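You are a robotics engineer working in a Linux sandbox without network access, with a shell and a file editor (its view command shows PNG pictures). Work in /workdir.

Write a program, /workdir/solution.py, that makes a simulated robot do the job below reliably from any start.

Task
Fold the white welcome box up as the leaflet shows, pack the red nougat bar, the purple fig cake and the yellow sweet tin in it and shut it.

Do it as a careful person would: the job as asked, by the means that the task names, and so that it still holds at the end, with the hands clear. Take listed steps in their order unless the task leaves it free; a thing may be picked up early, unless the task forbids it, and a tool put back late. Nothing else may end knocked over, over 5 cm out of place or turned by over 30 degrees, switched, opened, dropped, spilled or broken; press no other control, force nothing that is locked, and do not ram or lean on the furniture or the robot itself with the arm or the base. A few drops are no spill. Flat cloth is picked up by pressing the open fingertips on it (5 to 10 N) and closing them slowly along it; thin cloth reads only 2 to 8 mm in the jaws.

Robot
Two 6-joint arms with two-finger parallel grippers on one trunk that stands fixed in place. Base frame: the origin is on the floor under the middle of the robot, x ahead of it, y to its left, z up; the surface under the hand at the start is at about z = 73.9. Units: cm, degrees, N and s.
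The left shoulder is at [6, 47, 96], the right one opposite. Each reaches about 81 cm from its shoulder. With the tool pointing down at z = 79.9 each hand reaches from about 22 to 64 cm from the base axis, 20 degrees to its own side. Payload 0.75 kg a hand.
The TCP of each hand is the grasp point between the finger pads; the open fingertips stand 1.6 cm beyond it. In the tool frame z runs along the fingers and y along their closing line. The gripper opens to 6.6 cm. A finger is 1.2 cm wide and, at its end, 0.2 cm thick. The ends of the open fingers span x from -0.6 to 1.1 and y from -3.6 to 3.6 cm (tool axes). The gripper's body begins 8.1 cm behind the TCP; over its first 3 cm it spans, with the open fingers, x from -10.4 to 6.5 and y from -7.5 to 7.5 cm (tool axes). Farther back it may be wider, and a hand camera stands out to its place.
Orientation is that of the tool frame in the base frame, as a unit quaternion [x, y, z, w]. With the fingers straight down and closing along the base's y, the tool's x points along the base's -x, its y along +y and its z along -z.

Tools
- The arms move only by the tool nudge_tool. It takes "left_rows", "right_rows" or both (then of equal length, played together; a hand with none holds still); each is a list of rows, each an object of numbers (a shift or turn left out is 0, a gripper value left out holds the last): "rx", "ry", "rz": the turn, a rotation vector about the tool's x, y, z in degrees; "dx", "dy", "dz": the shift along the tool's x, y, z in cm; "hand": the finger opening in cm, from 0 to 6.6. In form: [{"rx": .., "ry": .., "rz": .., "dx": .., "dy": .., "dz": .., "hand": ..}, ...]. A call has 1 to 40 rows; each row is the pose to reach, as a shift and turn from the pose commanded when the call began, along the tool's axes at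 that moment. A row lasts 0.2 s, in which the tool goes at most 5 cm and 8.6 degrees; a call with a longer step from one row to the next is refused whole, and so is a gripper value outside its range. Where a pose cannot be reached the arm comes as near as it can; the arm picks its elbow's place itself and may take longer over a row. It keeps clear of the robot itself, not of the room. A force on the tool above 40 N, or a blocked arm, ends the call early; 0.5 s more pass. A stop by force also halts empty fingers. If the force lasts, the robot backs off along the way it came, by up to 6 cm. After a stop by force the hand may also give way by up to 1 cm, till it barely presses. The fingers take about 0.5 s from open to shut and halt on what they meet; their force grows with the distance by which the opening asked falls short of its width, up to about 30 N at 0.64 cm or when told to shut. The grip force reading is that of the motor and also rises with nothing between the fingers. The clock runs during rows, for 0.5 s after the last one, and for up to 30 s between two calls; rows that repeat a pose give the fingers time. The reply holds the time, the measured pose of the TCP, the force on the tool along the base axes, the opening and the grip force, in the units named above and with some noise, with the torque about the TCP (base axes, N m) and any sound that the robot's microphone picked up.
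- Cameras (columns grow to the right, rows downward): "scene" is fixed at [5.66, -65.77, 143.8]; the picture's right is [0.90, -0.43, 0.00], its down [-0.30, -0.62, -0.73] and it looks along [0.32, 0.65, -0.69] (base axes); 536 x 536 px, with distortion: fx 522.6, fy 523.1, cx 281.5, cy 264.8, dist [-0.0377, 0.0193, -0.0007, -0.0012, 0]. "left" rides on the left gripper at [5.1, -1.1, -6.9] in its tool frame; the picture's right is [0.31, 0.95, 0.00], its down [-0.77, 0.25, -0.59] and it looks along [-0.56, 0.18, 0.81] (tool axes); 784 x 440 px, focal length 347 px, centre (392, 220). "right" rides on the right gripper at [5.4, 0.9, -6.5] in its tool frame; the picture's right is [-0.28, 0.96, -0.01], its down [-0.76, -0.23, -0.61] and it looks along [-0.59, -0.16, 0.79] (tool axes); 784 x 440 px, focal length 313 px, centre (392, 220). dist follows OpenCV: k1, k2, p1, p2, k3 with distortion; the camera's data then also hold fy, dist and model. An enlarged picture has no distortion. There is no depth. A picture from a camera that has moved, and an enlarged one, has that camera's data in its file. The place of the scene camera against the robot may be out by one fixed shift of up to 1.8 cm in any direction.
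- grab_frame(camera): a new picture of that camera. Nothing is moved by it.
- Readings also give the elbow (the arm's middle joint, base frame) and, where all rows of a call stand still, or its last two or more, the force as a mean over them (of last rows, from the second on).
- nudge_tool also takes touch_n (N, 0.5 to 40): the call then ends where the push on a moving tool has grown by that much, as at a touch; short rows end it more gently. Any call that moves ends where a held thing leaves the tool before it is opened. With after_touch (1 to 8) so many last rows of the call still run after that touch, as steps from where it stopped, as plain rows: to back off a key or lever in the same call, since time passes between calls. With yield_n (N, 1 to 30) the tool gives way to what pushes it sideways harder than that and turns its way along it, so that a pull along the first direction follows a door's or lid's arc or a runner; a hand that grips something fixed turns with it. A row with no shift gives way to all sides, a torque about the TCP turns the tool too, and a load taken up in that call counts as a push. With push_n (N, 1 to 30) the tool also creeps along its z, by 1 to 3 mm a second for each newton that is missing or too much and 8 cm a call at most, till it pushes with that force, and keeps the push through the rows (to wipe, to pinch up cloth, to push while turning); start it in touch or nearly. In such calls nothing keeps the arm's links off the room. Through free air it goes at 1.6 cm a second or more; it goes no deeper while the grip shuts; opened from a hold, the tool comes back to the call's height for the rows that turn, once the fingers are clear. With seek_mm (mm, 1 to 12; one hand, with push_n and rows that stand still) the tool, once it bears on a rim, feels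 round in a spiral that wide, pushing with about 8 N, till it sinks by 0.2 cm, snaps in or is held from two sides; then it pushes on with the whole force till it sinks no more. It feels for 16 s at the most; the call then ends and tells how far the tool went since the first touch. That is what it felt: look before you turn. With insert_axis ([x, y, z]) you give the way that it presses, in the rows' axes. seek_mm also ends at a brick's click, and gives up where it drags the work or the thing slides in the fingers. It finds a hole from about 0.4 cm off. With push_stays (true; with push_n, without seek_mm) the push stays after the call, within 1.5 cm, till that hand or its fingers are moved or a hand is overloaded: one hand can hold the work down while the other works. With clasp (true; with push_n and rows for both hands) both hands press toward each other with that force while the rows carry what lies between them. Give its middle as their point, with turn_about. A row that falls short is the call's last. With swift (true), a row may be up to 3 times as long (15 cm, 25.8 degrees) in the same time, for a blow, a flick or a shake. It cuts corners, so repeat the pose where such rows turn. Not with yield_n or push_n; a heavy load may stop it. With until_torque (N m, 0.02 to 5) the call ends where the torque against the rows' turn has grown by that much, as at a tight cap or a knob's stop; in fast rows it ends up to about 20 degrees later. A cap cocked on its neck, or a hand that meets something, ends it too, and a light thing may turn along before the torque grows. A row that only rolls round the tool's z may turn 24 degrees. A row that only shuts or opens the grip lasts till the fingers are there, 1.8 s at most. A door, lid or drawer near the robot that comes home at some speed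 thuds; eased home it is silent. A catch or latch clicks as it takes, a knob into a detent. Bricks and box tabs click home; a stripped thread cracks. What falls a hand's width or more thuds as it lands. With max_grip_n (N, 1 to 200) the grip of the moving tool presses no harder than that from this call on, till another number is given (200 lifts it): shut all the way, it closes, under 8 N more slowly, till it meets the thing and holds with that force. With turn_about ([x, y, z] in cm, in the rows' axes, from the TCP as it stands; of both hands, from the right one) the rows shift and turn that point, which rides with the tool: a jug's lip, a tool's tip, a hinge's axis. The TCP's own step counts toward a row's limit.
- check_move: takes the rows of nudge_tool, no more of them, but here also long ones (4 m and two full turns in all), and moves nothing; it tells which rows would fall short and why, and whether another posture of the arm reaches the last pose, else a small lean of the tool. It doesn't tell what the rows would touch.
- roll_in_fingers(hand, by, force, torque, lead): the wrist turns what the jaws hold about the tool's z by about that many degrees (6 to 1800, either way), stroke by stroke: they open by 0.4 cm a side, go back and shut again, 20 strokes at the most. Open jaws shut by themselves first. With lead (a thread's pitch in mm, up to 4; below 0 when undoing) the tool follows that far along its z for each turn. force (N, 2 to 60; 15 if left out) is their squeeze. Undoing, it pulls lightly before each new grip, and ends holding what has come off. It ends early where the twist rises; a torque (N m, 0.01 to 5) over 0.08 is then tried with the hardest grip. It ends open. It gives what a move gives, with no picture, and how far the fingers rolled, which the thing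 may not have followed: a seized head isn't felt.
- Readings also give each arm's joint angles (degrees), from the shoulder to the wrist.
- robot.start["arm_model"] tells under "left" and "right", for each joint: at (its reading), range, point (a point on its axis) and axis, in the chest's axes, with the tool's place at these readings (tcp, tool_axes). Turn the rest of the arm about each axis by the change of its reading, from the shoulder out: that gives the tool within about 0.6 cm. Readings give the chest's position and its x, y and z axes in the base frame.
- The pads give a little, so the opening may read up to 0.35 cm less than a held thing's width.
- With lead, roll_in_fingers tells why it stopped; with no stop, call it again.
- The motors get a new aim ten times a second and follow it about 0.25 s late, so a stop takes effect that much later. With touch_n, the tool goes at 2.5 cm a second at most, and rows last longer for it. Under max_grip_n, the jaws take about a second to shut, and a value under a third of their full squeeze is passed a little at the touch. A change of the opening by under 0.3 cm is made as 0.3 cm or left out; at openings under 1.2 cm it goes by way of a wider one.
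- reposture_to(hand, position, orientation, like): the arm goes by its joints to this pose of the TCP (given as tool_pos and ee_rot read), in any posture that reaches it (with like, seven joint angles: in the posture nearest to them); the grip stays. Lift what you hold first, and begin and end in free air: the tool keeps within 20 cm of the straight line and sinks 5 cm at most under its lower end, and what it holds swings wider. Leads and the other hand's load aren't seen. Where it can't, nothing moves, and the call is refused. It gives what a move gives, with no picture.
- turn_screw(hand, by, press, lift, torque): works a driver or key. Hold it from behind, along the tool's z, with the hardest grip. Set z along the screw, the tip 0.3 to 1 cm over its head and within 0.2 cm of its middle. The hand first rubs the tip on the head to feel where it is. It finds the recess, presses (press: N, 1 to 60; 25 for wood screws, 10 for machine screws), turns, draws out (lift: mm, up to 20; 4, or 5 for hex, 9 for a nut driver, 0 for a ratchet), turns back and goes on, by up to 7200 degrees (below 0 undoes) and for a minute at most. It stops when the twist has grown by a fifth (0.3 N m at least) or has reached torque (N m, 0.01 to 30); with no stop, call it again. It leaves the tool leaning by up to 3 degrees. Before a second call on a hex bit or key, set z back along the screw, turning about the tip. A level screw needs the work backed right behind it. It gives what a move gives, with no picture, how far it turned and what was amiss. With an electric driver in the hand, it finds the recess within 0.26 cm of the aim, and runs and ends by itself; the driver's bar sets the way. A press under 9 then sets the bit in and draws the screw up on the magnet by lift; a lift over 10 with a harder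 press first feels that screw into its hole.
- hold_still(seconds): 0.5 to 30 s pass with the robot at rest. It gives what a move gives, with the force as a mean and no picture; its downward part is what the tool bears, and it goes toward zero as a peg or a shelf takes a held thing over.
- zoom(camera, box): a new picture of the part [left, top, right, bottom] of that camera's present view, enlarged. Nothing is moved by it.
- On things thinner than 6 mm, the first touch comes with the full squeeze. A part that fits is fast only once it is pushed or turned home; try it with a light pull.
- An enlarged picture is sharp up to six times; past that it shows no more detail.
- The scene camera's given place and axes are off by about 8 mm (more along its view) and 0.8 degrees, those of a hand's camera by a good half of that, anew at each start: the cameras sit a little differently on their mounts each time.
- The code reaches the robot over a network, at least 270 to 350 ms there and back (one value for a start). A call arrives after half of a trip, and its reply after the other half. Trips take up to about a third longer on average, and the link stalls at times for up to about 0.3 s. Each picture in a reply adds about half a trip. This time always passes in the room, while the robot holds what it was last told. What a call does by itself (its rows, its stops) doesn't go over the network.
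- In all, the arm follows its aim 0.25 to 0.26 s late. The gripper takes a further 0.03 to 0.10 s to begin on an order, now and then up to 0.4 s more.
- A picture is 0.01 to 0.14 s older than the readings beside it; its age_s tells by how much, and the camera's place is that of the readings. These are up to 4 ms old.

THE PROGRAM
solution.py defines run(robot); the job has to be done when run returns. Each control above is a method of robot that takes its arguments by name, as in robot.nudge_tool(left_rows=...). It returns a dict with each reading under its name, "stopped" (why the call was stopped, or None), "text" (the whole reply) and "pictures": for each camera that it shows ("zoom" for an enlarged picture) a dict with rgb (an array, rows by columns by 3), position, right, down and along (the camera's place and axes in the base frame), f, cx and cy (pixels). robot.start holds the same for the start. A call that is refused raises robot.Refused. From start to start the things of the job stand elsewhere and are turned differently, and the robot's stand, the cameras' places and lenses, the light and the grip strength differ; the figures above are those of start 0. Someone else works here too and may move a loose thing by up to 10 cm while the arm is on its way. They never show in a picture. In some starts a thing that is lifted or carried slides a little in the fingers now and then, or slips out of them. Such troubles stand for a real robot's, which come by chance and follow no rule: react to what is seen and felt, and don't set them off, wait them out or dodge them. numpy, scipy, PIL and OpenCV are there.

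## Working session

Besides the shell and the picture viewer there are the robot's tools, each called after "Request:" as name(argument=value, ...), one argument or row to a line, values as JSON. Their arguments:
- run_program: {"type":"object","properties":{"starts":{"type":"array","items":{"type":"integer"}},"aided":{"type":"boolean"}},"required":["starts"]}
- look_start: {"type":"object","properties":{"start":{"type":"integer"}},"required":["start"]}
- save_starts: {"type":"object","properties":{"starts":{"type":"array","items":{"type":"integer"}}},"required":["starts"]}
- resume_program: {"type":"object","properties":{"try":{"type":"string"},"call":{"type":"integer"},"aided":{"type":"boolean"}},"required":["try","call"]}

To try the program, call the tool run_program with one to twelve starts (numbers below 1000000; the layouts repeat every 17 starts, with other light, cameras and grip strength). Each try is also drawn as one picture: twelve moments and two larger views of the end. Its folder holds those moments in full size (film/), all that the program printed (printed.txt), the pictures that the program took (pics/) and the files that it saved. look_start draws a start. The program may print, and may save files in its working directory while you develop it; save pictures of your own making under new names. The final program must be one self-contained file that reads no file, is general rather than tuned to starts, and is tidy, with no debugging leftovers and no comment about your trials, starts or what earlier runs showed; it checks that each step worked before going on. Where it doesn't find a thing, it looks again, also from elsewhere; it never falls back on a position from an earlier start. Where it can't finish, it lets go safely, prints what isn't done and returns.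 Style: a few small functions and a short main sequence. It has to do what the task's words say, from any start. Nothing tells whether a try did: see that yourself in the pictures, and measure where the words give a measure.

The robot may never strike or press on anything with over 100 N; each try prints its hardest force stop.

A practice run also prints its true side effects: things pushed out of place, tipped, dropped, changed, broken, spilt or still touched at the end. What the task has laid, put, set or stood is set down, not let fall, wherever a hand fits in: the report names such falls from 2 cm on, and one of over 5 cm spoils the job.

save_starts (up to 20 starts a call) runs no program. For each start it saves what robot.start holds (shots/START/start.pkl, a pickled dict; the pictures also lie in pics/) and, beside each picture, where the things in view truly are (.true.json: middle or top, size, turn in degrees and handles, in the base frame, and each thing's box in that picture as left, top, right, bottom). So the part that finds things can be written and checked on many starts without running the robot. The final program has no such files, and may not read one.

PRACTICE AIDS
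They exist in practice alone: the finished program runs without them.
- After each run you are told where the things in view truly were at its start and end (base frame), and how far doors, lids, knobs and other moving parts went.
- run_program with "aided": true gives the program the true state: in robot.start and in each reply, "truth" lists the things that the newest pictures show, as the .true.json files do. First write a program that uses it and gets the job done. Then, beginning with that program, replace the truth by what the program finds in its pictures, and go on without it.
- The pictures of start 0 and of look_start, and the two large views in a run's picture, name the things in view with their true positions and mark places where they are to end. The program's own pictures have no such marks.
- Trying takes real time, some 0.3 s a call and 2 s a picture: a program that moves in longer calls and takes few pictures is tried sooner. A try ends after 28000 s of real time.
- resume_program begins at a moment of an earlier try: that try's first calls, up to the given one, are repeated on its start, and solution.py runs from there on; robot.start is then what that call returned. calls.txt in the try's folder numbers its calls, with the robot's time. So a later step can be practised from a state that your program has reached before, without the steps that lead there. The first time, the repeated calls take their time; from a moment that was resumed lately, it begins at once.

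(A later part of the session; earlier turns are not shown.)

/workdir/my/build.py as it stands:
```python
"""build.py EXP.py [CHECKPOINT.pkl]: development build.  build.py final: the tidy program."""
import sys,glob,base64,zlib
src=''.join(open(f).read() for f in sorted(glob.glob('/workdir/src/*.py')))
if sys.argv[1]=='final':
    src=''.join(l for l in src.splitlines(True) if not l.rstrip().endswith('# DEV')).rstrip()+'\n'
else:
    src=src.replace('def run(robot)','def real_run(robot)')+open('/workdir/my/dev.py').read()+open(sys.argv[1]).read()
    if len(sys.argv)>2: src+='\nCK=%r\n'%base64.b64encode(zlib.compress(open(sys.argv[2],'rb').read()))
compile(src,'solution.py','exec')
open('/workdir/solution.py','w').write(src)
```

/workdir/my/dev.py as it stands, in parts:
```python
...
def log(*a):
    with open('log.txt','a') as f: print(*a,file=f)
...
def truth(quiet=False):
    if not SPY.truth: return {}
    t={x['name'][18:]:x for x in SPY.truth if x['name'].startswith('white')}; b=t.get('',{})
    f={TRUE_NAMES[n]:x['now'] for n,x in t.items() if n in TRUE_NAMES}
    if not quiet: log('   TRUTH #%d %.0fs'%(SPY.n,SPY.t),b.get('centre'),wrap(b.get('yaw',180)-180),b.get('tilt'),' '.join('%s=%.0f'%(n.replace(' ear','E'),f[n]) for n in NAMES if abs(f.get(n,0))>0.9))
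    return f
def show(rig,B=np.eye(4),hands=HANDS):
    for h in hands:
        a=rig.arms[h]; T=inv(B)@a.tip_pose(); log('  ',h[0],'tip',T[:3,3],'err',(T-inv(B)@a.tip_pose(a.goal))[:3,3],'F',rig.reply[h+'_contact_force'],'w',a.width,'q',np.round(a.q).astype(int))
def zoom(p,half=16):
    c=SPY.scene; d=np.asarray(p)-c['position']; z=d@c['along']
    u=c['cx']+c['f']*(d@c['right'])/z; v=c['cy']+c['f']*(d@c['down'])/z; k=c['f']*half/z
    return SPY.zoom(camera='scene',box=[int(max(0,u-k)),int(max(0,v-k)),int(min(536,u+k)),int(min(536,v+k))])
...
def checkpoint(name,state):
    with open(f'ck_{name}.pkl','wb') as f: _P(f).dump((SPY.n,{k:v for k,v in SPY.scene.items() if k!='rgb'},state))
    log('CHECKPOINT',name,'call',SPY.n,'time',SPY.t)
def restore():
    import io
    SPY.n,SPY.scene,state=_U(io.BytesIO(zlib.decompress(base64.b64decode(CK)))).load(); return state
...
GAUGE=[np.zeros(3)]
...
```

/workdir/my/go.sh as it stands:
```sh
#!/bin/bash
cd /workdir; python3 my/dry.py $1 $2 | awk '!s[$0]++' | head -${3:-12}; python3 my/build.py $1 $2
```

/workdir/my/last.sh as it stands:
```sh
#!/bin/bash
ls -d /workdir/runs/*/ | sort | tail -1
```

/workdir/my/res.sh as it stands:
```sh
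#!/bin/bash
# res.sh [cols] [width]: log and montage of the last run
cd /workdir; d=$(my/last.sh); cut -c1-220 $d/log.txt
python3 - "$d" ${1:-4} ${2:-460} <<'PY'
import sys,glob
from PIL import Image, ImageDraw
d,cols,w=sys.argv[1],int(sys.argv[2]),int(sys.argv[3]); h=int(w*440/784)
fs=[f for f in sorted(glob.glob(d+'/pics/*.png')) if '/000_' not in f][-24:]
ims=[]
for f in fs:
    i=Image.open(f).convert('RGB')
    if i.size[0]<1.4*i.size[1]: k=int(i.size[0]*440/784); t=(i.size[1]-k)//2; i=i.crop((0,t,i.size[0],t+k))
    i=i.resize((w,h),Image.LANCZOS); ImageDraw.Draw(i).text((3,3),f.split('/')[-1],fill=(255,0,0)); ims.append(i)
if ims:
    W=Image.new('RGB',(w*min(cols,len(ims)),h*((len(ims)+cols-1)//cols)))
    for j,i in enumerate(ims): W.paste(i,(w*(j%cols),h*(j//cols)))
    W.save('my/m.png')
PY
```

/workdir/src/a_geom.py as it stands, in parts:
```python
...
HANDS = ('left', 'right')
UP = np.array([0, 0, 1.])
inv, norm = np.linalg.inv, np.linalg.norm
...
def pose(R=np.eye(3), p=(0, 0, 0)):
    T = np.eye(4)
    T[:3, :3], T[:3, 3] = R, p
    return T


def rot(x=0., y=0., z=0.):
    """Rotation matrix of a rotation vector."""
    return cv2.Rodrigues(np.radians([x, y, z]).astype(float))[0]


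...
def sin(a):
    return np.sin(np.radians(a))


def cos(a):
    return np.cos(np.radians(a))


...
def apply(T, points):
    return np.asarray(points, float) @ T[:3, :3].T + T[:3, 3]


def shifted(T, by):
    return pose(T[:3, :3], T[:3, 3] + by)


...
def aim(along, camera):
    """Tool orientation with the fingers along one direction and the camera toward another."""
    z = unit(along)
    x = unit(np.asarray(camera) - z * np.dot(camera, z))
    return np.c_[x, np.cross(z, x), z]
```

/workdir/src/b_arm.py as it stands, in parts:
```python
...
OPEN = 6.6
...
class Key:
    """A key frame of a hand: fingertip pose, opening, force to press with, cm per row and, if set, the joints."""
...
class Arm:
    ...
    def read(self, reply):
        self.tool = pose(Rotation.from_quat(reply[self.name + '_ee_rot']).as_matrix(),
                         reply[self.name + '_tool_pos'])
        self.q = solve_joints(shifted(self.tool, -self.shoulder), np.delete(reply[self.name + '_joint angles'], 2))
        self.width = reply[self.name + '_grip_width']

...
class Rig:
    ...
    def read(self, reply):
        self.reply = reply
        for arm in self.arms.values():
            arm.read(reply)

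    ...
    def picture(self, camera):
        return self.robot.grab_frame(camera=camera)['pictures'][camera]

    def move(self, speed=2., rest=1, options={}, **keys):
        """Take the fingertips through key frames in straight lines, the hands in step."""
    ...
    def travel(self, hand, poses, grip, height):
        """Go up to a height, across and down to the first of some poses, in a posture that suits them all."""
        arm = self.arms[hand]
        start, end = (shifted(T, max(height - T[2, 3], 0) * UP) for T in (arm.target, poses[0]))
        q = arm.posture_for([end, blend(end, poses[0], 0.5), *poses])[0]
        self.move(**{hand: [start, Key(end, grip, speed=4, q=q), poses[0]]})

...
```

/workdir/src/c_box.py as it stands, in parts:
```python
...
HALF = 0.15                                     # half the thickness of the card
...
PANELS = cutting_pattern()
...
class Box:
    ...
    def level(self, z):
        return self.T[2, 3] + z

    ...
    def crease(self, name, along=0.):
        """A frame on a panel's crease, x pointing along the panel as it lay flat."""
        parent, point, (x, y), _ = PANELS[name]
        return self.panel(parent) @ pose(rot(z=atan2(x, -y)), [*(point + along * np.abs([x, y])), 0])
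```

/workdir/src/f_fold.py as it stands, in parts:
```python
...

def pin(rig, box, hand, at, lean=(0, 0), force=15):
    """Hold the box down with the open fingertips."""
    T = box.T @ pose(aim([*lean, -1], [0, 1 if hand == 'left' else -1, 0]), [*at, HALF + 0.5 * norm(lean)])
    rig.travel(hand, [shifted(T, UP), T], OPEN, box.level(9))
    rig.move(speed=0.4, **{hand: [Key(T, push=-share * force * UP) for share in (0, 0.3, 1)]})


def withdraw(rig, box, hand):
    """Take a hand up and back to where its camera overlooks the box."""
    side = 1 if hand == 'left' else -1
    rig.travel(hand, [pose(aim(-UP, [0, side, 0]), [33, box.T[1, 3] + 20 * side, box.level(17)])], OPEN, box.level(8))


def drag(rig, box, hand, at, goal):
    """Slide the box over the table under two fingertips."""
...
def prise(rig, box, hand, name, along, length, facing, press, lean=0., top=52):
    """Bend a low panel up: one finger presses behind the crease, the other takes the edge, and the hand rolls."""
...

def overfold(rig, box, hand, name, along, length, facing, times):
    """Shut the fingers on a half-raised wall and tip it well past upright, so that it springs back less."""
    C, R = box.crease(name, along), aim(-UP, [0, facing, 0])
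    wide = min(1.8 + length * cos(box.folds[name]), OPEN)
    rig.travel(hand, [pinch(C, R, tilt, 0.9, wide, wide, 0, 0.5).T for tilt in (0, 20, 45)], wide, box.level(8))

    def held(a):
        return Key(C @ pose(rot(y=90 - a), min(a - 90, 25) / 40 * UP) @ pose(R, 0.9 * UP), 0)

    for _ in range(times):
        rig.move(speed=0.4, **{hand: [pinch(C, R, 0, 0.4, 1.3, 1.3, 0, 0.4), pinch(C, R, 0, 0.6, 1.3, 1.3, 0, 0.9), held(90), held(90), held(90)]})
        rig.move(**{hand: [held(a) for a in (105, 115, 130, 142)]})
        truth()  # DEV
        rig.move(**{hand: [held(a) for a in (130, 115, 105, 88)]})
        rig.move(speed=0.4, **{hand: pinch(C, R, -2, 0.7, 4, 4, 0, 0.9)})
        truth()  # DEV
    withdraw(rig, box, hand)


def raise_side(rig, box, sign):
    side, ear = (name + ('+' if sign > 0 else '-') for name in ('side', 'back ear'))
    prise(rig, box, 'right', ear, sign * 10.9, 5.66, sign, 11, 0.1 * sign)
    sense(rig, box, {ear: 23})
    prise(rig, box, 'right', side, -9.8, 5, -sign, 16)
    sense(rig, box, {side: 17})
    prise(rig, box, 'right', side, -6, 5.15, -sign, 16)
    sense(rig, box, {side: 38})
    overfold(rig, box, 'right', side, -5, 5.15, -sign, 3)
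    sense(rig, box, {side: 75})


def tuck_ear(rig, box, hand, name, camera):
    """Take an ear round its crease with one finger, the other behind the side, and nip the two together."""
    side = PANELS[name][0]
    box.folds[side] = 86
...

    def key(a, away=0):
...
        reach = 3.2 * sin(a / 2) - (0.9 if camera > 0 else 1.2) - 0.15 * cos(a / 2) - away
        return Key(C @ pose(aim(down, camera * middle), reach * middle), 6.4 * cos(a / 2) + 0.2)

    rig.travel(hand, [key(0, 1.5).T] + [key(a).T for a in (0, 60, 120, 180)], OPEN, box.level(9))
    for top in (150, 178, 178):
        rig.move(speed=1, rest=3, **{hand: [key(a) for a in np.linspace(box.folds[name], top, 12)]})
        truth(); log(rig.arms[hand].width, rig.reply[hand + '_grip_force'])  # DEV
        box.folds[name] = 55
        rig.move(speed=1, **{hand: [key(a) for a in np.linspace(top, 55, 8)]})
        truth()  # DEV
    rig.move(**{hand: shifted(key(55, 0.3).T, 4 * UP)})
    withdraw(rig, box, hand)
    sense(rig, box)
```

```bash
cd /workdir
python3 - <<'EOF'
s=open('src/f_fold.py').read()
a=s.index('def pin('); b=s.index('def withdraw(')
s=s[:a]+'''def pin(rig, box, hand, at, lean=0., force=15, grip=OPEN, facing=1):
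    """Hold the box down with the fingertips, the hand leaning toward its shoulder."""
    side = 1 if hand == 'left' else -1
    T = box.T @ pose(aim([0, -side * lean, -1], [0, side * facing, 0]), [*at, HALF + 0.5 * lean])
    rig.travel(hand, [shifted(T, UP), T], grip, box.level(9))
    rig.move(speed=0.4, **{hand: [Key(T, push=-share * force * UP) for share in (0, 0.3, 1)]})


'''+s[b:]
a=s.index('def tuck_ear(')
s=s[:a]+'''def tuck_ear(rig, box, hand, name):
    """Take an ear round its crease with one finger, the other behind the side, and nip the two together."""
    side = PANELS[name][0]
    box.folds[side] = 86
    C = box.crease(name, np.sign(PANELS[side][1][0]) * 11.4)

    def key(a, away=0):
        middle, down = rot(y=-a / 2) @ UP, [-0.27, -np.sign(C[2, 1]), 0]
        reach = 3.2 * sin(a / 2) - 1.2 - 0.15 * cos(a / 2) - away
        return Key(C @ pose(aim(down, -middle), reach * middle), 6.4 * cos(a / 2) + 0.2)

    rig.travel(hand, [key(0, 1.2).T] + [key(a).T for a in (0, 60, 120, 180)], OPEN, box.level(9))
    rig.move(speed=1, rest=3, **{hand: [key(a) for a in np.linspace(0, 176, 12)]})
    rig.move(speed=1.5, **{hand: [key(a) for a in np.linspace(176, 60, 6)] + [shifted(key(60, 0.5).T, 4 * UP)]})


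def reach_under_front(rig, box):
    """One hand lifts the box by a side, so that a finger of the other gets under the front wall and raises it."""
    hold = box.T @ pose(aim([0, 0.25, -1], [0, -1, 0]), [-8.4, 1, 2])
    C, R = box.crease('front', -4), rot(y=45) @ aim(-UP, [0, 1, 0])

    def under(a, radius=8.8):
        return C @ pose(R, rot(y=-a) @ [radius, 0, 0])

    rig.travel('left', [under(2.5, 13), under(3), under(95)], 0, box.level(9))
    rig.travel('right', [hold], 4, box.level(9))
    rig.move(speed=1, right=[Key(hold, 0)] * 4 + [shifted(hold, 4.5 * UP)])
    truth(); zoom(C[:3, 3], 20)  # DEV
    rig.move(speed=1, left=[under(3, 9.7), under(15, 9), under(25)], right=[shifted(hold, 4.5 * UP)] * 2 + [hold])
    truth(); zoom(C[:3, 3], 20)  # DEV
    rig.move(left=[under(a) for a in range(35, 96, 15)])
    truth(); zoom(C[:3, 3], 20)  # DEV
    rig.move(left=[under(a) for a in (75, 55, 35)] + [under(35, 13)])
    rig.move(right=[Key(hold, 4)] * 3)


def roll_front(rig, box):
    """One finger takes the inner wall over the ears and down, while the other backs the front wall."""
    def key(front, over, tilt, grip=None, along=17.6):
        panel = inv(box.T) @ box.panel('inner', {'front': front, 'top': over / 2, 'inner': over / 2})
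        tip = apply(panel, [1, along, -0.2])
        width = max((9 - tip[1]) / cos(tilt), 0)
        R = aim([0, -sin(tilt), -cos(tilt)], [-1, 0, 0])
        return Key(box.T @ pose(R, tip + width / 2 * np.array([0, cos(tilt), -sin(tilt)])), grip or width)

    low = box.folds['front'] - 15
    keys = ([key(a, 0, 35) for a in np.linspace(low, 90, 5)]
            + [key(90, a, min(35, 0.6 * (176 - a))) for a in range(16, 177, 10)])
    rig.travel('left', [key(low - 5, 0, 35, along=21).T] + [k.T for k in keys[::4]], 0, box.level(12))
    for i in (0, 6, 12, 16):
        rig.move(speed=1, left=keys[i:{0: 6, 6: 12, 12: 16, 16: 99}[i]])
        truth(); zoom(apply(box.T, [0, 8, 3]), 14)  # DEV
    rig.move(rest=4, left=Key(shifted(keys[-1].T, box.T[:3, 1] * 0.05), 0.4))
    truth(); log(rig.arms['left'].width); rig.picture('right')  # DEV
    rig.move(rest=2, left=Key(keys[-1].T, 2.5))
    truth()  # DEV


'''
open('src/f_fold.py','w').write(s)
EOF
cat > my/e7.py <<'EOF'
def main(robot):
    rig,sv,box=restore(); GAUGE[0]=np.array([-.54,0,0])
    drag(rig,box,'right',(0,-7),pose(p=[37.3,-2.6,box.T[2,3]])); withdraw(rig,box,'right'); sense(rig,box)
    pin(rig,box,'right',(0,-17),.2)
    for s in '+-': tuck_ear(rig,box,'left','front ear'+s); box.folds['front ear'+s]=88
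    withdraw(rig,box,'right')
    pin(rig,box,'left',(0,13),.3)
    for s in '+-': tuck_ear(rig,box,'right','back ear'+s); box.folds['back ear'+s]=88
    for h in HANDS: withdraw(rig,box,h)
    sense(rig,box)
    checkpoint('ears',(rig,sv,box))
    reach_under_front(rig,box)
    for h in HANDS: withdraw(rig,box,h)
    sense(rig,box,{'front':44})
    checkpoint('under',(rig,sv,box))
    pin(rig,box,'right',(-4.5,-2.5),.27,12,0,-1)
    roll_front(rig,box)
    for h in HANDS: withdraw(rig,box,h)
    sense(rig,box)
    checkpoint('front',(rig,sv,box))
EOF
my/go.sh my/e7.py runs/040_start11/ck_sides.pkl 60 | grep -v "leaf=[-0-9.]* $"
```

```text
tuck_ear>travel l 33 leaf=-1.9 fing=0.5front ear+ 
tuck_ear>travel l 28 plat=2.3 leaf=2.4 fing=0.5front ear- 
tuck_ear l 27 plat=2.9 
tuck_ear>travel r 19 leaf=-1.9 fing=0.6back ear+ 
tuck_ear r 27 plat=2.9 
-- ears 97s
reach_under_front>travel l 22 table=1.6 
reach_under_front>travel r 12 body=2.5side- 
reach_under_front r 10 body=2.5side- 
reach_under_front lr 13 table=1.5 body=2.5side- 
reach_under_front l 10 hands=0.8 
reach_under_front l 10 hands=2.2 
reach_under_front r 4 body=2.5side- 
withdraw>travel r 11 hands=2.5 
-- under 127s
roll_front l 7 body=1.6inner 
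roll_front l 5 body=-0.3inner 
roll_front l 13 hands=1.8 body=-0.2inner 
roll_front l 5 hands=1.8 
0.3999999999999999
roll_front l 3 hands=1.8 
withdraw>travel l 18 hands=1.8 
-- front 169s
time [169.00000000000009]
```

```bash
cd /workdir && sed -i "s/\[-8.4, 1, 2\]/[-8.4, -1, 2]/; s/range(35, 96, 15)/range(35, 81, 15)/; s/for a in (75, 55, 35)\] + \[under(35, 13)\]/for a in (65, 45, 25)] + [under(25, 13)]/" src/f_fold.py && my/go.sh my/e7.py runs/040_start11/ck_sides.pkl 0
```

```text
(no output)
```

Request:
resume_program(
  try="040_start11",
  call=168,
  aided=true,
)

```text
start 11: the program ran to its end; ended at 559 s after 81 calls; force stops 0; side effects: none; picture: runs/042_start11/film.png
truly, at the start (base frame, cm): white welcome box middle [31.9, -5.5, 73.8], turned -180.0 degrees; red nougat bar middle [23.4, 24.8, 74.6], turned -79.0 degrees; white welcome box inside top [31.9, -5.7, 74.0], turned -180.0 degrees; purple fig cake middle [32.1, 43.4, 74.7], turned -91.0 degrees; yellow sweet tin middle [33.0, 29.5, 74.7], turned 93.0 degrees; white welcome box left side middle [42.6, -5.5, 73.8], turned to -0.0 degrees (shut 90.0, open 0.0); white welcome box front wall middle [31.9, 5.7, 73.8], turned to -0.0 degrees (shut 90.0, open 0.0); white welcome box left front ear middle [42.6, 5.7, 73.8], turned to -0.0 degrees (shut 90.0, open 0.0); white welcome box wall top middle [31.9, 8.6, 73.8], turned to -0.0 degrees (shut 90.0, open 0.0); white welcome box back wall middle [31.9, -16.8, 73.8], turned to -0.0 degrees (shut 90.0, open 0.0); white welcome box right side middle [21.2, -5.5, 73.8], turned to -0.0 degrees (shut 90.0, open 0.0); white welcome box left back ear middle [42.6, -16.7, 73.8], turned to 0.0 degrees (shut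 90.0, open 0.0); white welcome box inner wall middle [31.9, 11.4, 73.8], turned to -0.0 degrees (shut 90.0, open 0.0); white welcome box right front ear middle [21.2, 5.7, 73.8], turned to -0.0 degrees (shut 90.0, open 0.0); tennis ball middle [55.2, 31.5, 77.4], turned 118.0 degrees; white welcome box right back ear middle [21.2, -16.7, 73.8], turned to 0.0 degrees (shut 90.0, open 0.0)
truly, at the end (base frame, cm): white welcome box middle [37.5, -3.2, 73.9], turned 177.0 degrees; red nougat bar middle [23.4, 24.8, 74.6], turned -79.0 degrees; white welcome box inside top [37.4, -3.3, 74.0], turned 177.0 degrees; purple fig cake middle [32.1, 43.4, 74.7], turned -91.0 degrees; yellow sweet tin middle [33.1, 26.4, 74.7], turned 92.0 degrees; white welcome box inner wall middle [38.0, 7.9, 81.1], turned to 23.5 degrees (shut 90.0, open 0.0); white welcome box wall top middle [38.1, 8.5, 78.4], turned to 27.4 degrees (shut 90.0, open 0.0); white welcome box lid middle [36.3, -25.1, 73.8], turned to -0.0 degrees (shut 90.0, open 0.0); white welcome box right back ear middle [31.1, -10.8, 77.0], turned to 96.4 degrees (shut 90.0, open 0.0); white welcome box right front ear middle [32.0, 5.3, 77.0], turned to 93.1 degrees (shut 90.0, open 0.0); white welcome box right lid wing middle [26.6, -24.9, 73.9], turned to 1.0 degrees (shut 90.0, open 0.0); white welcome box front wall middle [38.0, 7.0, 75.9], turned to 54.6 degrees (shut 90.0, open 0.0); white welcome box back wall middle [36.9, -14.4, 73.9], turned to 0.0 degrees (shut 90.0, open 0.0); white welcome box left back ear middle [42.9, -11.5, 76.9], turned to 94.9 degrees (shut 90.0, open 0.0); white welcome box left front ear middle [43.7, 4.6, 77.0], turned to 94.8 degrees (shut 90.0, open 0.0); white welcome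 box left lid wing middle [46.0, -25.9, 73.9], turned to 1.3 degrees (shut 90.0, open 0.0)
truly, parts that move: white welcome box left side turns from 90 (shut) to 0 (open) degrees: -0 at the start, -0 to 84.8 on the way, 78.1 at the end; white welcome box front wall turns from 90 (shut) to 0 (open) degrees: -0 at the start, -0 to 96.3 on the way, 54.6 at the end; white welcome box left front ear turns from 90 (shut) to 0 (open) degrees: -0 at the start, -1.1 to 172 on the way, 94.8 at the end; white welcome box wall top turns from 90 (shut) to 0 (open) degrees: -0 at the start, -0 to 52.6 on the way, 27.4 at the end; white welcome box back wall turns from 90 (shut) to 0 (open) degrees: -0 at the start, -0.1 to 0.4 on the way, 0 at the end; white welcome box right side turns from 90 (shut) to 0 (open) degrees: -0 at the start, -0 to 89.9 on the way, 77.1 at the end; white welcome box left back ear turns from 90 (shut) to 0 (open) degrees: 0 at the start, 0 to 172 on the way, 94.9 at the end; white welcome box inner wall turns from 90 (shut) to 0 (open) degrees: -0 at the start, -0 to 34.5 on the way, 23.5 at the end
```

```bash
cd /workdir && my/res.sh 5 380
```

```text
   TRUTH #176 374s [37.8, -2.5, 73.9] -2.0 0 side+=76 wing+=1 side-=77 backE-=10 wing-=1
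   TRUTH #207 471s [37.8, -2.4, 73.9] -2.0 0 frontE+=95 backE+=95 frontE-=93 backE-=96 wing-=1
CHECKPOINT ears call 207 time 471.0
   TRUTH #211 485s [37.3, -2.5, 76.4] -2.0 13 side+=78 frontE+=95 backE+=95 side-=77 frontE-=93 backE-=96 wing-=1
   TRUTH #213 489s [37.6, -2.6, 73.9] -2.0 0 front=23 top=10 inner=8 side+=78 frontE+=95 backE+=95 side-=90 frontE-=93 backE-=96 wing-=1
   TRUTH #215 492s [37.6, -2.6, 73.9] -2.0 0 front=73 top=7 inner=6 side+=78 frontE+=95 backE+=95 side-=90 frontE-=93 backE-=96 wing-=1
   TRUTH #224 506s [37.6, -2.6, 73.9] -2.0 0 front=35 top=1 inner=1 frontE+=95 backE+=95 frontE-=93 backE-=96 wing-=1
CHECKPOINT under call 224 time 505.7
   TRUTH #231 529s [37.6, -2.6, 73.8] -2.0 0 front=91 top=6 inner=4 side+=78 frontE+=95 backE+=95 side-=77 frontE-=94 backE-=96
   TRUTH #233 532s [37.6, -2.6, 73.8] -2.0 0 front=96 top=40 inner=13 side+=76 frontE+=120 backE+=95 side-=76 frontE-=121 backE-=96
   TRUTH #235 534s [37.6, -2.7, 73.8] -3.0 0 front=96 top=49 inner=22 side+=77 frontE+=121 backE+=95 side-=76 frontE-=124 backE-=96
   TRUTH #237 538s [37.7, -2.8, 73.8] -3.0 0 front=96 top=46 inner=34 side+=78 frontE+=125 backE+=95 side-=78 frontE-=127 backE-=96
   TRUTH #239 541s [37.7, -2.8, 73.8] -3.0 0 front=96 top=51 inner=30 side+=79 frontE+=128 backE+=95 side-=79 frontE-=129 backE-=96
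0.51
   TRUTH #241 542s [37.7, -2.9, 73.8] -3.0 0 front=96 top=53 inner=28 side+=80 frontE+=130 backE+=95 side-=79 frontE-=133 backE-=96
   TRUTH #249 557s [37.5, -3.2, 73.9] -3.0 0 front=55 top=27 inner=24 frontE+=95 backE+=95 wing+=1 frontE-=93 backE-=96 wing-=1
CHECKPOINT front call 249 time 557.2
   TRUTH #249 557s [37.5, -3.2, 73.9] -3.0 0 front=55 top=27 inner=24 frontE+=95 backE+=95 wing+=1 frontE-=93 backE-=96 wing-=1
```

View /workdir/my/m.png

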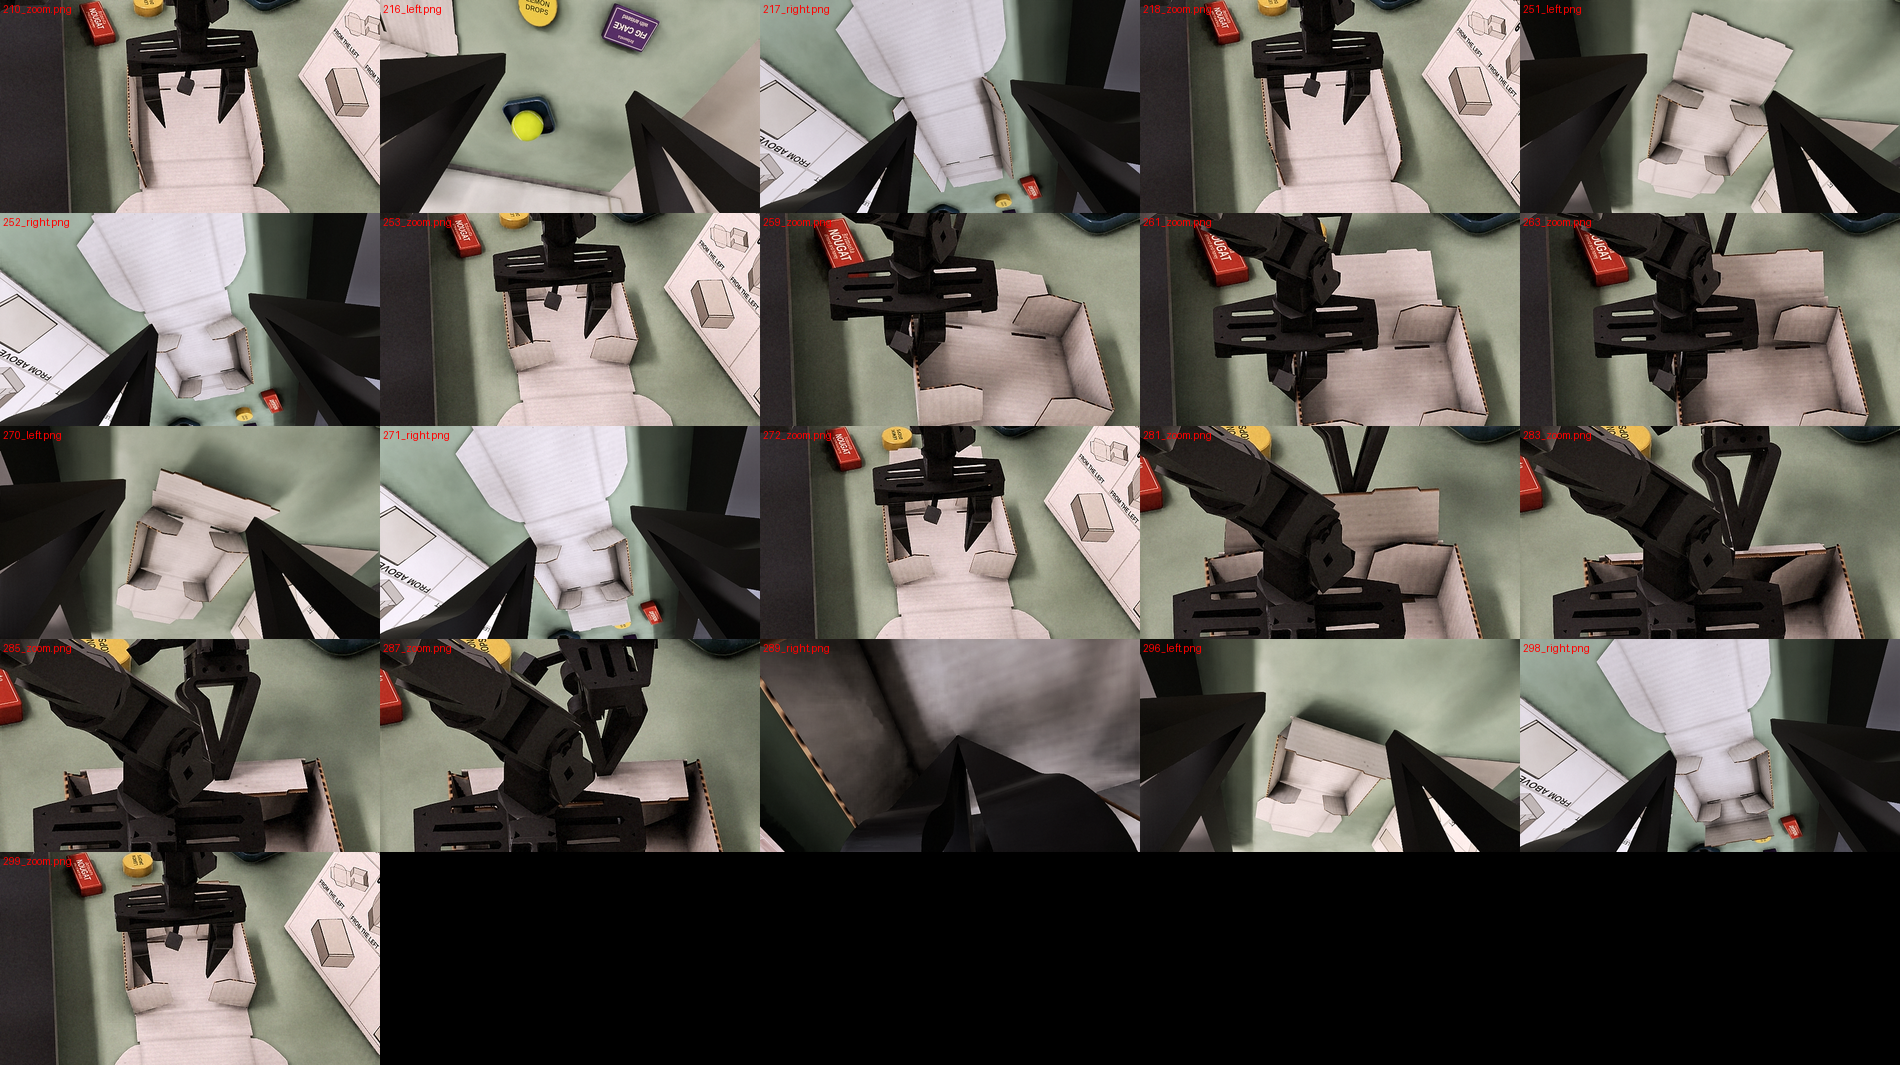

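```bash
cd /workdir
grep TRUTH runs/023_start11/log.txt | cut -c1-150 | head -20
cat > my/e2.py <<'EOF'
def main(robot):
    rig,sv,box=restore(); GAUGE[0]=np.array([-.54,0,0])
    pin(rig,box,'right',(0,-17),.2)
    C=box.crease('side-',4); R=aim([0,.25,-1],[0,-1,0])
    def P(a,r=4): return C@pose(R,rot(y=-a)@[r,0,-.3])
    rig.travel('left',[P(55),P(160)],0,box.level(9))
    rig.move(speed=1,left=[P(a) for a in (70,90,110,130)]); truth()
    for a in (140,150,160,170):
        rig.move(speed=1,left=P(a)); truth(); show(rig,C,['left'])
    zoom(C[:3,3],14)
    rig.move(speed=1,left=[P(a) for a in (150,130,110,90,70,55)]); truth()
EOF
my/go.sh my/e2.py runs/040_start11/ck_sides.pkl
```

```text
   TRUTH #148 441s [21.6, -4.0, 73.9] -2.0 0 side+=66
   TRUTH #149 444s [21.6, -4.0, 73.9] -2.0 0 side+=69
   TRUTH #150 447s [21.5, -4.1, 73.9] -3.0 0 side+=134
   TRUTH #151 450s [21.4, -4.4, 73.9] -5.0 0 side+=73
   TRUTH #152 454s [21.4, -4.5, 73.9] -6.0 0 side+=137 frontE+=-2 backE+=-2
   TRUTH #153 458s [21.3, -4.9, 73.9] -8.0 0 side+=77 frontE+=-1 backE+=-1
   TRUTH #154 462s [21.2, -5.0, 73.9] -8.0 0 side+=138 frontE+=-3 backE+=-3
   TRUTH #155 466s [21.1, -5.5, 73.9] -11.0 0 side+=79 frontE+=-1 backE+=-1
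   TRUTH #156 471s [21.0, -5.6, 73.8] -11.0 0 side+=136 frontE+=-2 backE+=-2
   TRUTH #159 506s [21.0, -5.8, 73.9] -13.0 0 side+=80 frontE+=-1 backE+=-1
   TRUTH #160 537s [21.0, -5.8, 73.9] -13.0 0 side+=80 frontE+=-1 backE+=-1
   TRUTH #161 537s [21.0, -5.8, 73.9] -13.0 0 side+=80 frontE+=-1 backE+=-1
travel l 21 plat=0.9 fing=-0.1side- 
 l 9 plat=1.4 
 l 13 plat=0.9 
time [21.300000000000004]
```

Request:
resume_program(
  try="040_start11",
  call=168,
  aided=true,
)

```text
start 11: the program ran to its end; ended at 386 s after 11 calls; force stops 0; side effects: gift lid is still touched; picture: runs/043_start11/film.png
truly, at the start (base frame, cm): white welcome box middle [31.9, -5.5, 73.8], turned -180.0 degrees; red nougat bar middle [23.4, 24.8, 74.6], turned -79.0 degrees; white welcome box inside top [31.9, -5.7, 74.0], turned -180.0 degrees; purple fig cake middle [32.1, 43.4, 74.7], turned -91.0 degrees; yellow sweet tin middle [33.0, 29.5, 74.7], turned 93.0 degrees; white welcome box left side middle [42.6, -5.5, 73.8], turned to -0.0 degrees (shut 90.0, open 0.0); white welcome box front wall middle [31.9, 5.7, 73.8], turned to -0.0 degrees (shut 90.0, open 0.0); white welcome box left front ear middle [42.6, 5.7, 73.8], turned to -0.0 degrees (shut 90.0, open 0.0); white welcome box wall top middle [31.9, 8.6, 73.8], turned to -0.0 degrees (shut 90.0, open 0.0); white welcome box back wall middle [31.9, -16.8, 73.8], turned to -0.0 degrees (shut 90.0, open 0.0); white welcome box right side middle [21.2, -5.5, 73.8], turned to -0.0 degrees (shut 90.0, open 0.0); white welcome box left back ear middle [42.6, -16.7, 73.8], turned to 0.0 degrees (shut 90.0, open 0.0); white welcome box inner wall middle [31.9, 11.4, 73.8], turned to -0.0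 degrees (shut 90.0, open 0.0); white welcome box right front ear middle [21.2, 5.7, 73.8], turned to -0.0 degrees (shut 90.0, open 0.0); tennis ball middle [55.2, 31.5, 77.4], turned 118.0 degrees; white welcome box right back ear middle [21.2, -16.7, 73.8], turned to 0.0 degrees (shut 90.0, open 0.0)
truly, at the end (base frame, cm): white welcome box middle [36.4, -2.9, 73.9], turned 175.0 degrees; red nougat bar middle [23.4, 24.8, 74.6], turned -79.0 degrees; white welcome box inside top [36.4, -3.0, 74.0], turned 175.0 degrees; purple fig cake middle [32.1, 43.4, 74.7], turned -91.0 degrees; yellow sweet tin middle [33.0, 29.5, 74.7], turned 93.0 degrees; white welcome box right side middle [28.0, -2.2, 76.4], turned to 83.7 degrees (shut 90.0, open 0.0); white welcome box lid middle [34.7, -24.7, 73.8], turned to 0.0 degrees (shut 90.0, open 0.0); white welcome box back wall middle [35.5, -14.0, 73.8], turned to -0.0 degrees (shut 90.0, open 0.0); white welcome box right front ear middle [28.6, 9.0, 76.3], turned to -7.1 degrees (shut 90.0, open 0.0); white welcome box right back ear middle [27.0, -13.3, 76.4], turned to -3.2 degrees (shut 90.0, open 0.0); white welcome box left back ear middle [44.2, -14.7, 76.3], turned to 0.5 degrees (shut 90.0, open 0.0); white welcome box left lid wing middle [44.3, -25.8, 73.9], turned to 1.4 degrees (shut 90.0, open 0.0); white welcome box right lid wing middle [25.0, -24.3, 73.9], turned to 1.1 degrees (shut 90.0, open 0.0); white welcome box front wall middle [37.4, 8.3, 73.9], turned to 0.2 degrees (shut 90.0, open 0.0); white welcome box lid flap middle [33.8, -34.9, 73.8], turned to 0.0 degrees (shut 90.0, open 0.0); white welcome box wall top middle [37.6, 11.2, 73.9], turned to 0.5 degrees (shut 90.0, open 0.0)
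truly, parts that move: white welcome box left side turns from 90 (shut) to 0 (open) degrees: -0 at the start, -0 to 76.5 on the way, 76.5 at the end; white welcome box front wall turns from 90 (shut) to 0 (open) degrees: -0 at the start, -0 to 1.1 on the way, 0.2 at the end; white welcome box left front ear turns from 90 (shut) to 0 (open) degrees: -0 at the start, -1.1 to -0 on the way, -1.1 at the end; white welcome box wall top turns from 90 (shut) to 0 (open) degrees: -0 at the start, -0 to 0.5 on the way, 0.5 at the end; white welcome box back wall turns from 90 (shut) to 0 (open) degrees: -0 at the start, -4.7 to -0 on the way, -0 at the end; white welcome box right side turns from 90 (shut) to 0 (open) degrees: -0 at the start, -0 to 145.7 on the way, 83.7 at the end; white welcome box left back ear turns from 90 (shut) to 0 (open) degrees: 0 at the start, 0 to 0.5 on the way, 0.5 at the end; white welcome box inner wall turns from 90 (shut) to 0 (open) degrees: -0 at the start, -0 to 0.6 on the way, 0.6 at the end
```

```bash
cd /workdir && my/res.sh 5 380
```

```text
   TRUTH #173 376s [36.2, -2.7, 74.0] -4.0 1 front=1 back=-5 lid=4 wing+=1 side-=121 frontE-=-1 backE-=10 wing-=1
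   TRUTH #174 378s [36.2, -2.7, 73.9] -4.0 1 front=1 back=-2 lid=2 wing+=1 side-=132 frontE-=-1 backE-=3 wing-=1
   l tip [-2.03  0.55  2.86] err [0.84 0.55 0.05] F [-8.2, 8.8, 4.6] w 0.0 q [-57  39  87 -16  43  42]
   TRUTH #175 379s [36.2, -2.7, 73.8] -4.0 0 side+=76 wing+=1 side-=136 frontE-=-2 backE-=-1 wing-=1
   l tip [-2.25  0.89  2.62] err [1.06 0.89 0.36] F [-7.4, 6.1, 8.2] w 0.0 q [-57  40  86 -17  43  43]
   TRUTH #176 380s [36.3, -2.8, 73.8] -4.0 0 side+=76 wing+=1 side-=140 frontE-=-6 backE-=-6 wing-=1
   l tip [-2.53  0.93  2.44] err [1.12 0.93 0.79] F [-10.1, 12.0, 16.1] w 0.0 q [-57  40  86 -17  43  44]
   TRUTH #177 382s [36.4, -2.9, 73.8] -5.0 0 side+=76 wing+=1 side-=145 frontE-=-15 backE-=-16 wing-=1
   l tip [-2.9   1.03  2.22] err [0.98 1.03 1.23] F [-12.0, 14.1, 22.8] w 0.0 q [-57  41  85 -17  43  44]
   TRUTH #179 385s [36.4, -2.9, 73.9] -5.0 0 wing+=1 side-=84 frontE-=-7 backE-=-3 wing-=1
   TRUTH #179 385s [36.4, -2.9, 73.9] -5.0 0 wing+=1 side-=84 frontE-=-7 backE-=-3 wing-=1
```

```bash
cd /workdir
python3 - <<'EOF'
s=open('src/f_fold.py').read()
a=s.index('def overfold('); b=s.index('def raise_side(')
open('my/old_overfold.py','w').write(s[a:b])
s=s[:a]+'''def sweep(rig, box, name, top):
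    """Push a side up by its edge and on, far past upright, so that it springs back to upright."""
    sign = np.sign(PANELS[name][1][0])
    C, R, low = box.crease(name, -4.5), aim([0, 0.25 * sign, -1], [0, sign, 0]), box.folds[name]

    def key(a, force=0, out=0):
        edge = rot(y=-a) @ [5.15, 0, -HALF]
        tip = edge - [0, 0, 1] if a < 90 else rot(y=-a) @ [4.15, 0, -HALF]
        return Key(C @ pose(R, [tip[0] - OPEN / 2 + out, 0, max(tip[2], 0.25)]), OPEN,
                   force * C[:3, :3] @ rot(y=-max(a, 60)) @ UP)

    rig.travel('right', [key(low, out=0.8).T, key(top).T], OPEN, box.level(8))
    rig.move(speed=1, rest=2, right=[key(a, 2 + 9 * (a / 160) ** 3) for a in np.linspace(low, top, 12)])
    truth(); show(rig, C, ['right'])  # DEV
    rig.move(right=[key(a, 9 * (a / 160) ** 4) for a in np.linspace(top, 75, 6)[1:]] + [key(75, out=0.5)])


'''+s[b:]
s=s.replace("np.linspace(0, 176, 12)","np.linspace(-15, 164, 12)").replace("np.linspace(176, 60, 6)","np.linspace(164, 60, 6)").replace("[key(0, 1.2).T]","[key(-15, 1).T]")
open('src/f_fold.py','w').write(s)
EOF
cat > my/e7.py <<'EOF'
def main(robot):
    rig,sv,box=restore(); GAUGE[0]=np.array([-.54,0,0])
    def go(x,y):
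        drag(rig,box,'right',(0,-5),pose(p=[x,y,box.T[2,3]])); withdraw(rig,box,'right'); sense(rig,box)
    for sign,x in ((1,33.5),(-1,38)):
        go(x,-8.5)
        side, ear = (name + ('+' if sign > 0 else '-') for name in ('side', 'back ear'))
        prise(rig, box, 'right', ear, sign * 10.9, 5.66, sign, 14, 0.25 * sign)
        sense(rig, box, {ear: 23})
        prise(rig, box, 'right', side, -9.8, 5, -sign, 16)
        sense(rig, box, {side: 17})
        withdraw(rig,box,'right')
        pin(rig,box,'left',(-3.5*sign,6),.4,15,0,-1)
        sweep(rig,box,side,160)
        for h in HANDS: withdraw(rig,box,h)
        sense(rig,box,{side:87,ear:-10})
    checkpoint('sides',(rig,sv,box))
    go(37,-4)
    pin(rig,box,'right',(0,-17),.2)
    for s in '+-': tuck_ear(rig,box,'left','front ear'+s); box.folds['front ear'+s]=88
    withdraw(rig,box,'right')
    pin(rig,box,'left',(0,13),.3)
    for s in '+-': tuck_ear(rig,box,'right','back ear'+s); box.folds['back ear'+s]=88
    for h in HANDS: withdraw(rig,box,h)
    sense(rig,box)
    checkpoint('ears',(rig,sv,box))
    reach_under_front(rig,box)
    for h in HANDS: withdraw(rig,box,h)
    sense(rig,box,{'front':35})
    checkpoint('under',(rig,sv,box))
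    pin(rig,box,'right',(-4.5,-2.5),.27,12,0,-1)
    roll_front(rig,box)
    for h in HANDS: withdraw(rig,box,h)
    sense(rig,box)
    checkpoint('front',(rig,sv,box))
EOF
my/go.sh my/e7.py runs/034_start11/ck_mid.pkl 90 | grep "room\|hands=[-0]\|plat=[-0]\|table=[-0]\|Fail\|line\|pitch"
```

```text
prise r 16 table=1.7 body=1.7floor right room=7 [  55.   63.   57.  -41.   94. -124.] 
prise r 15 table=1.7 body=1.7floor right room=7 [  55.   63.   57.  -41.   94. -124.] 
```

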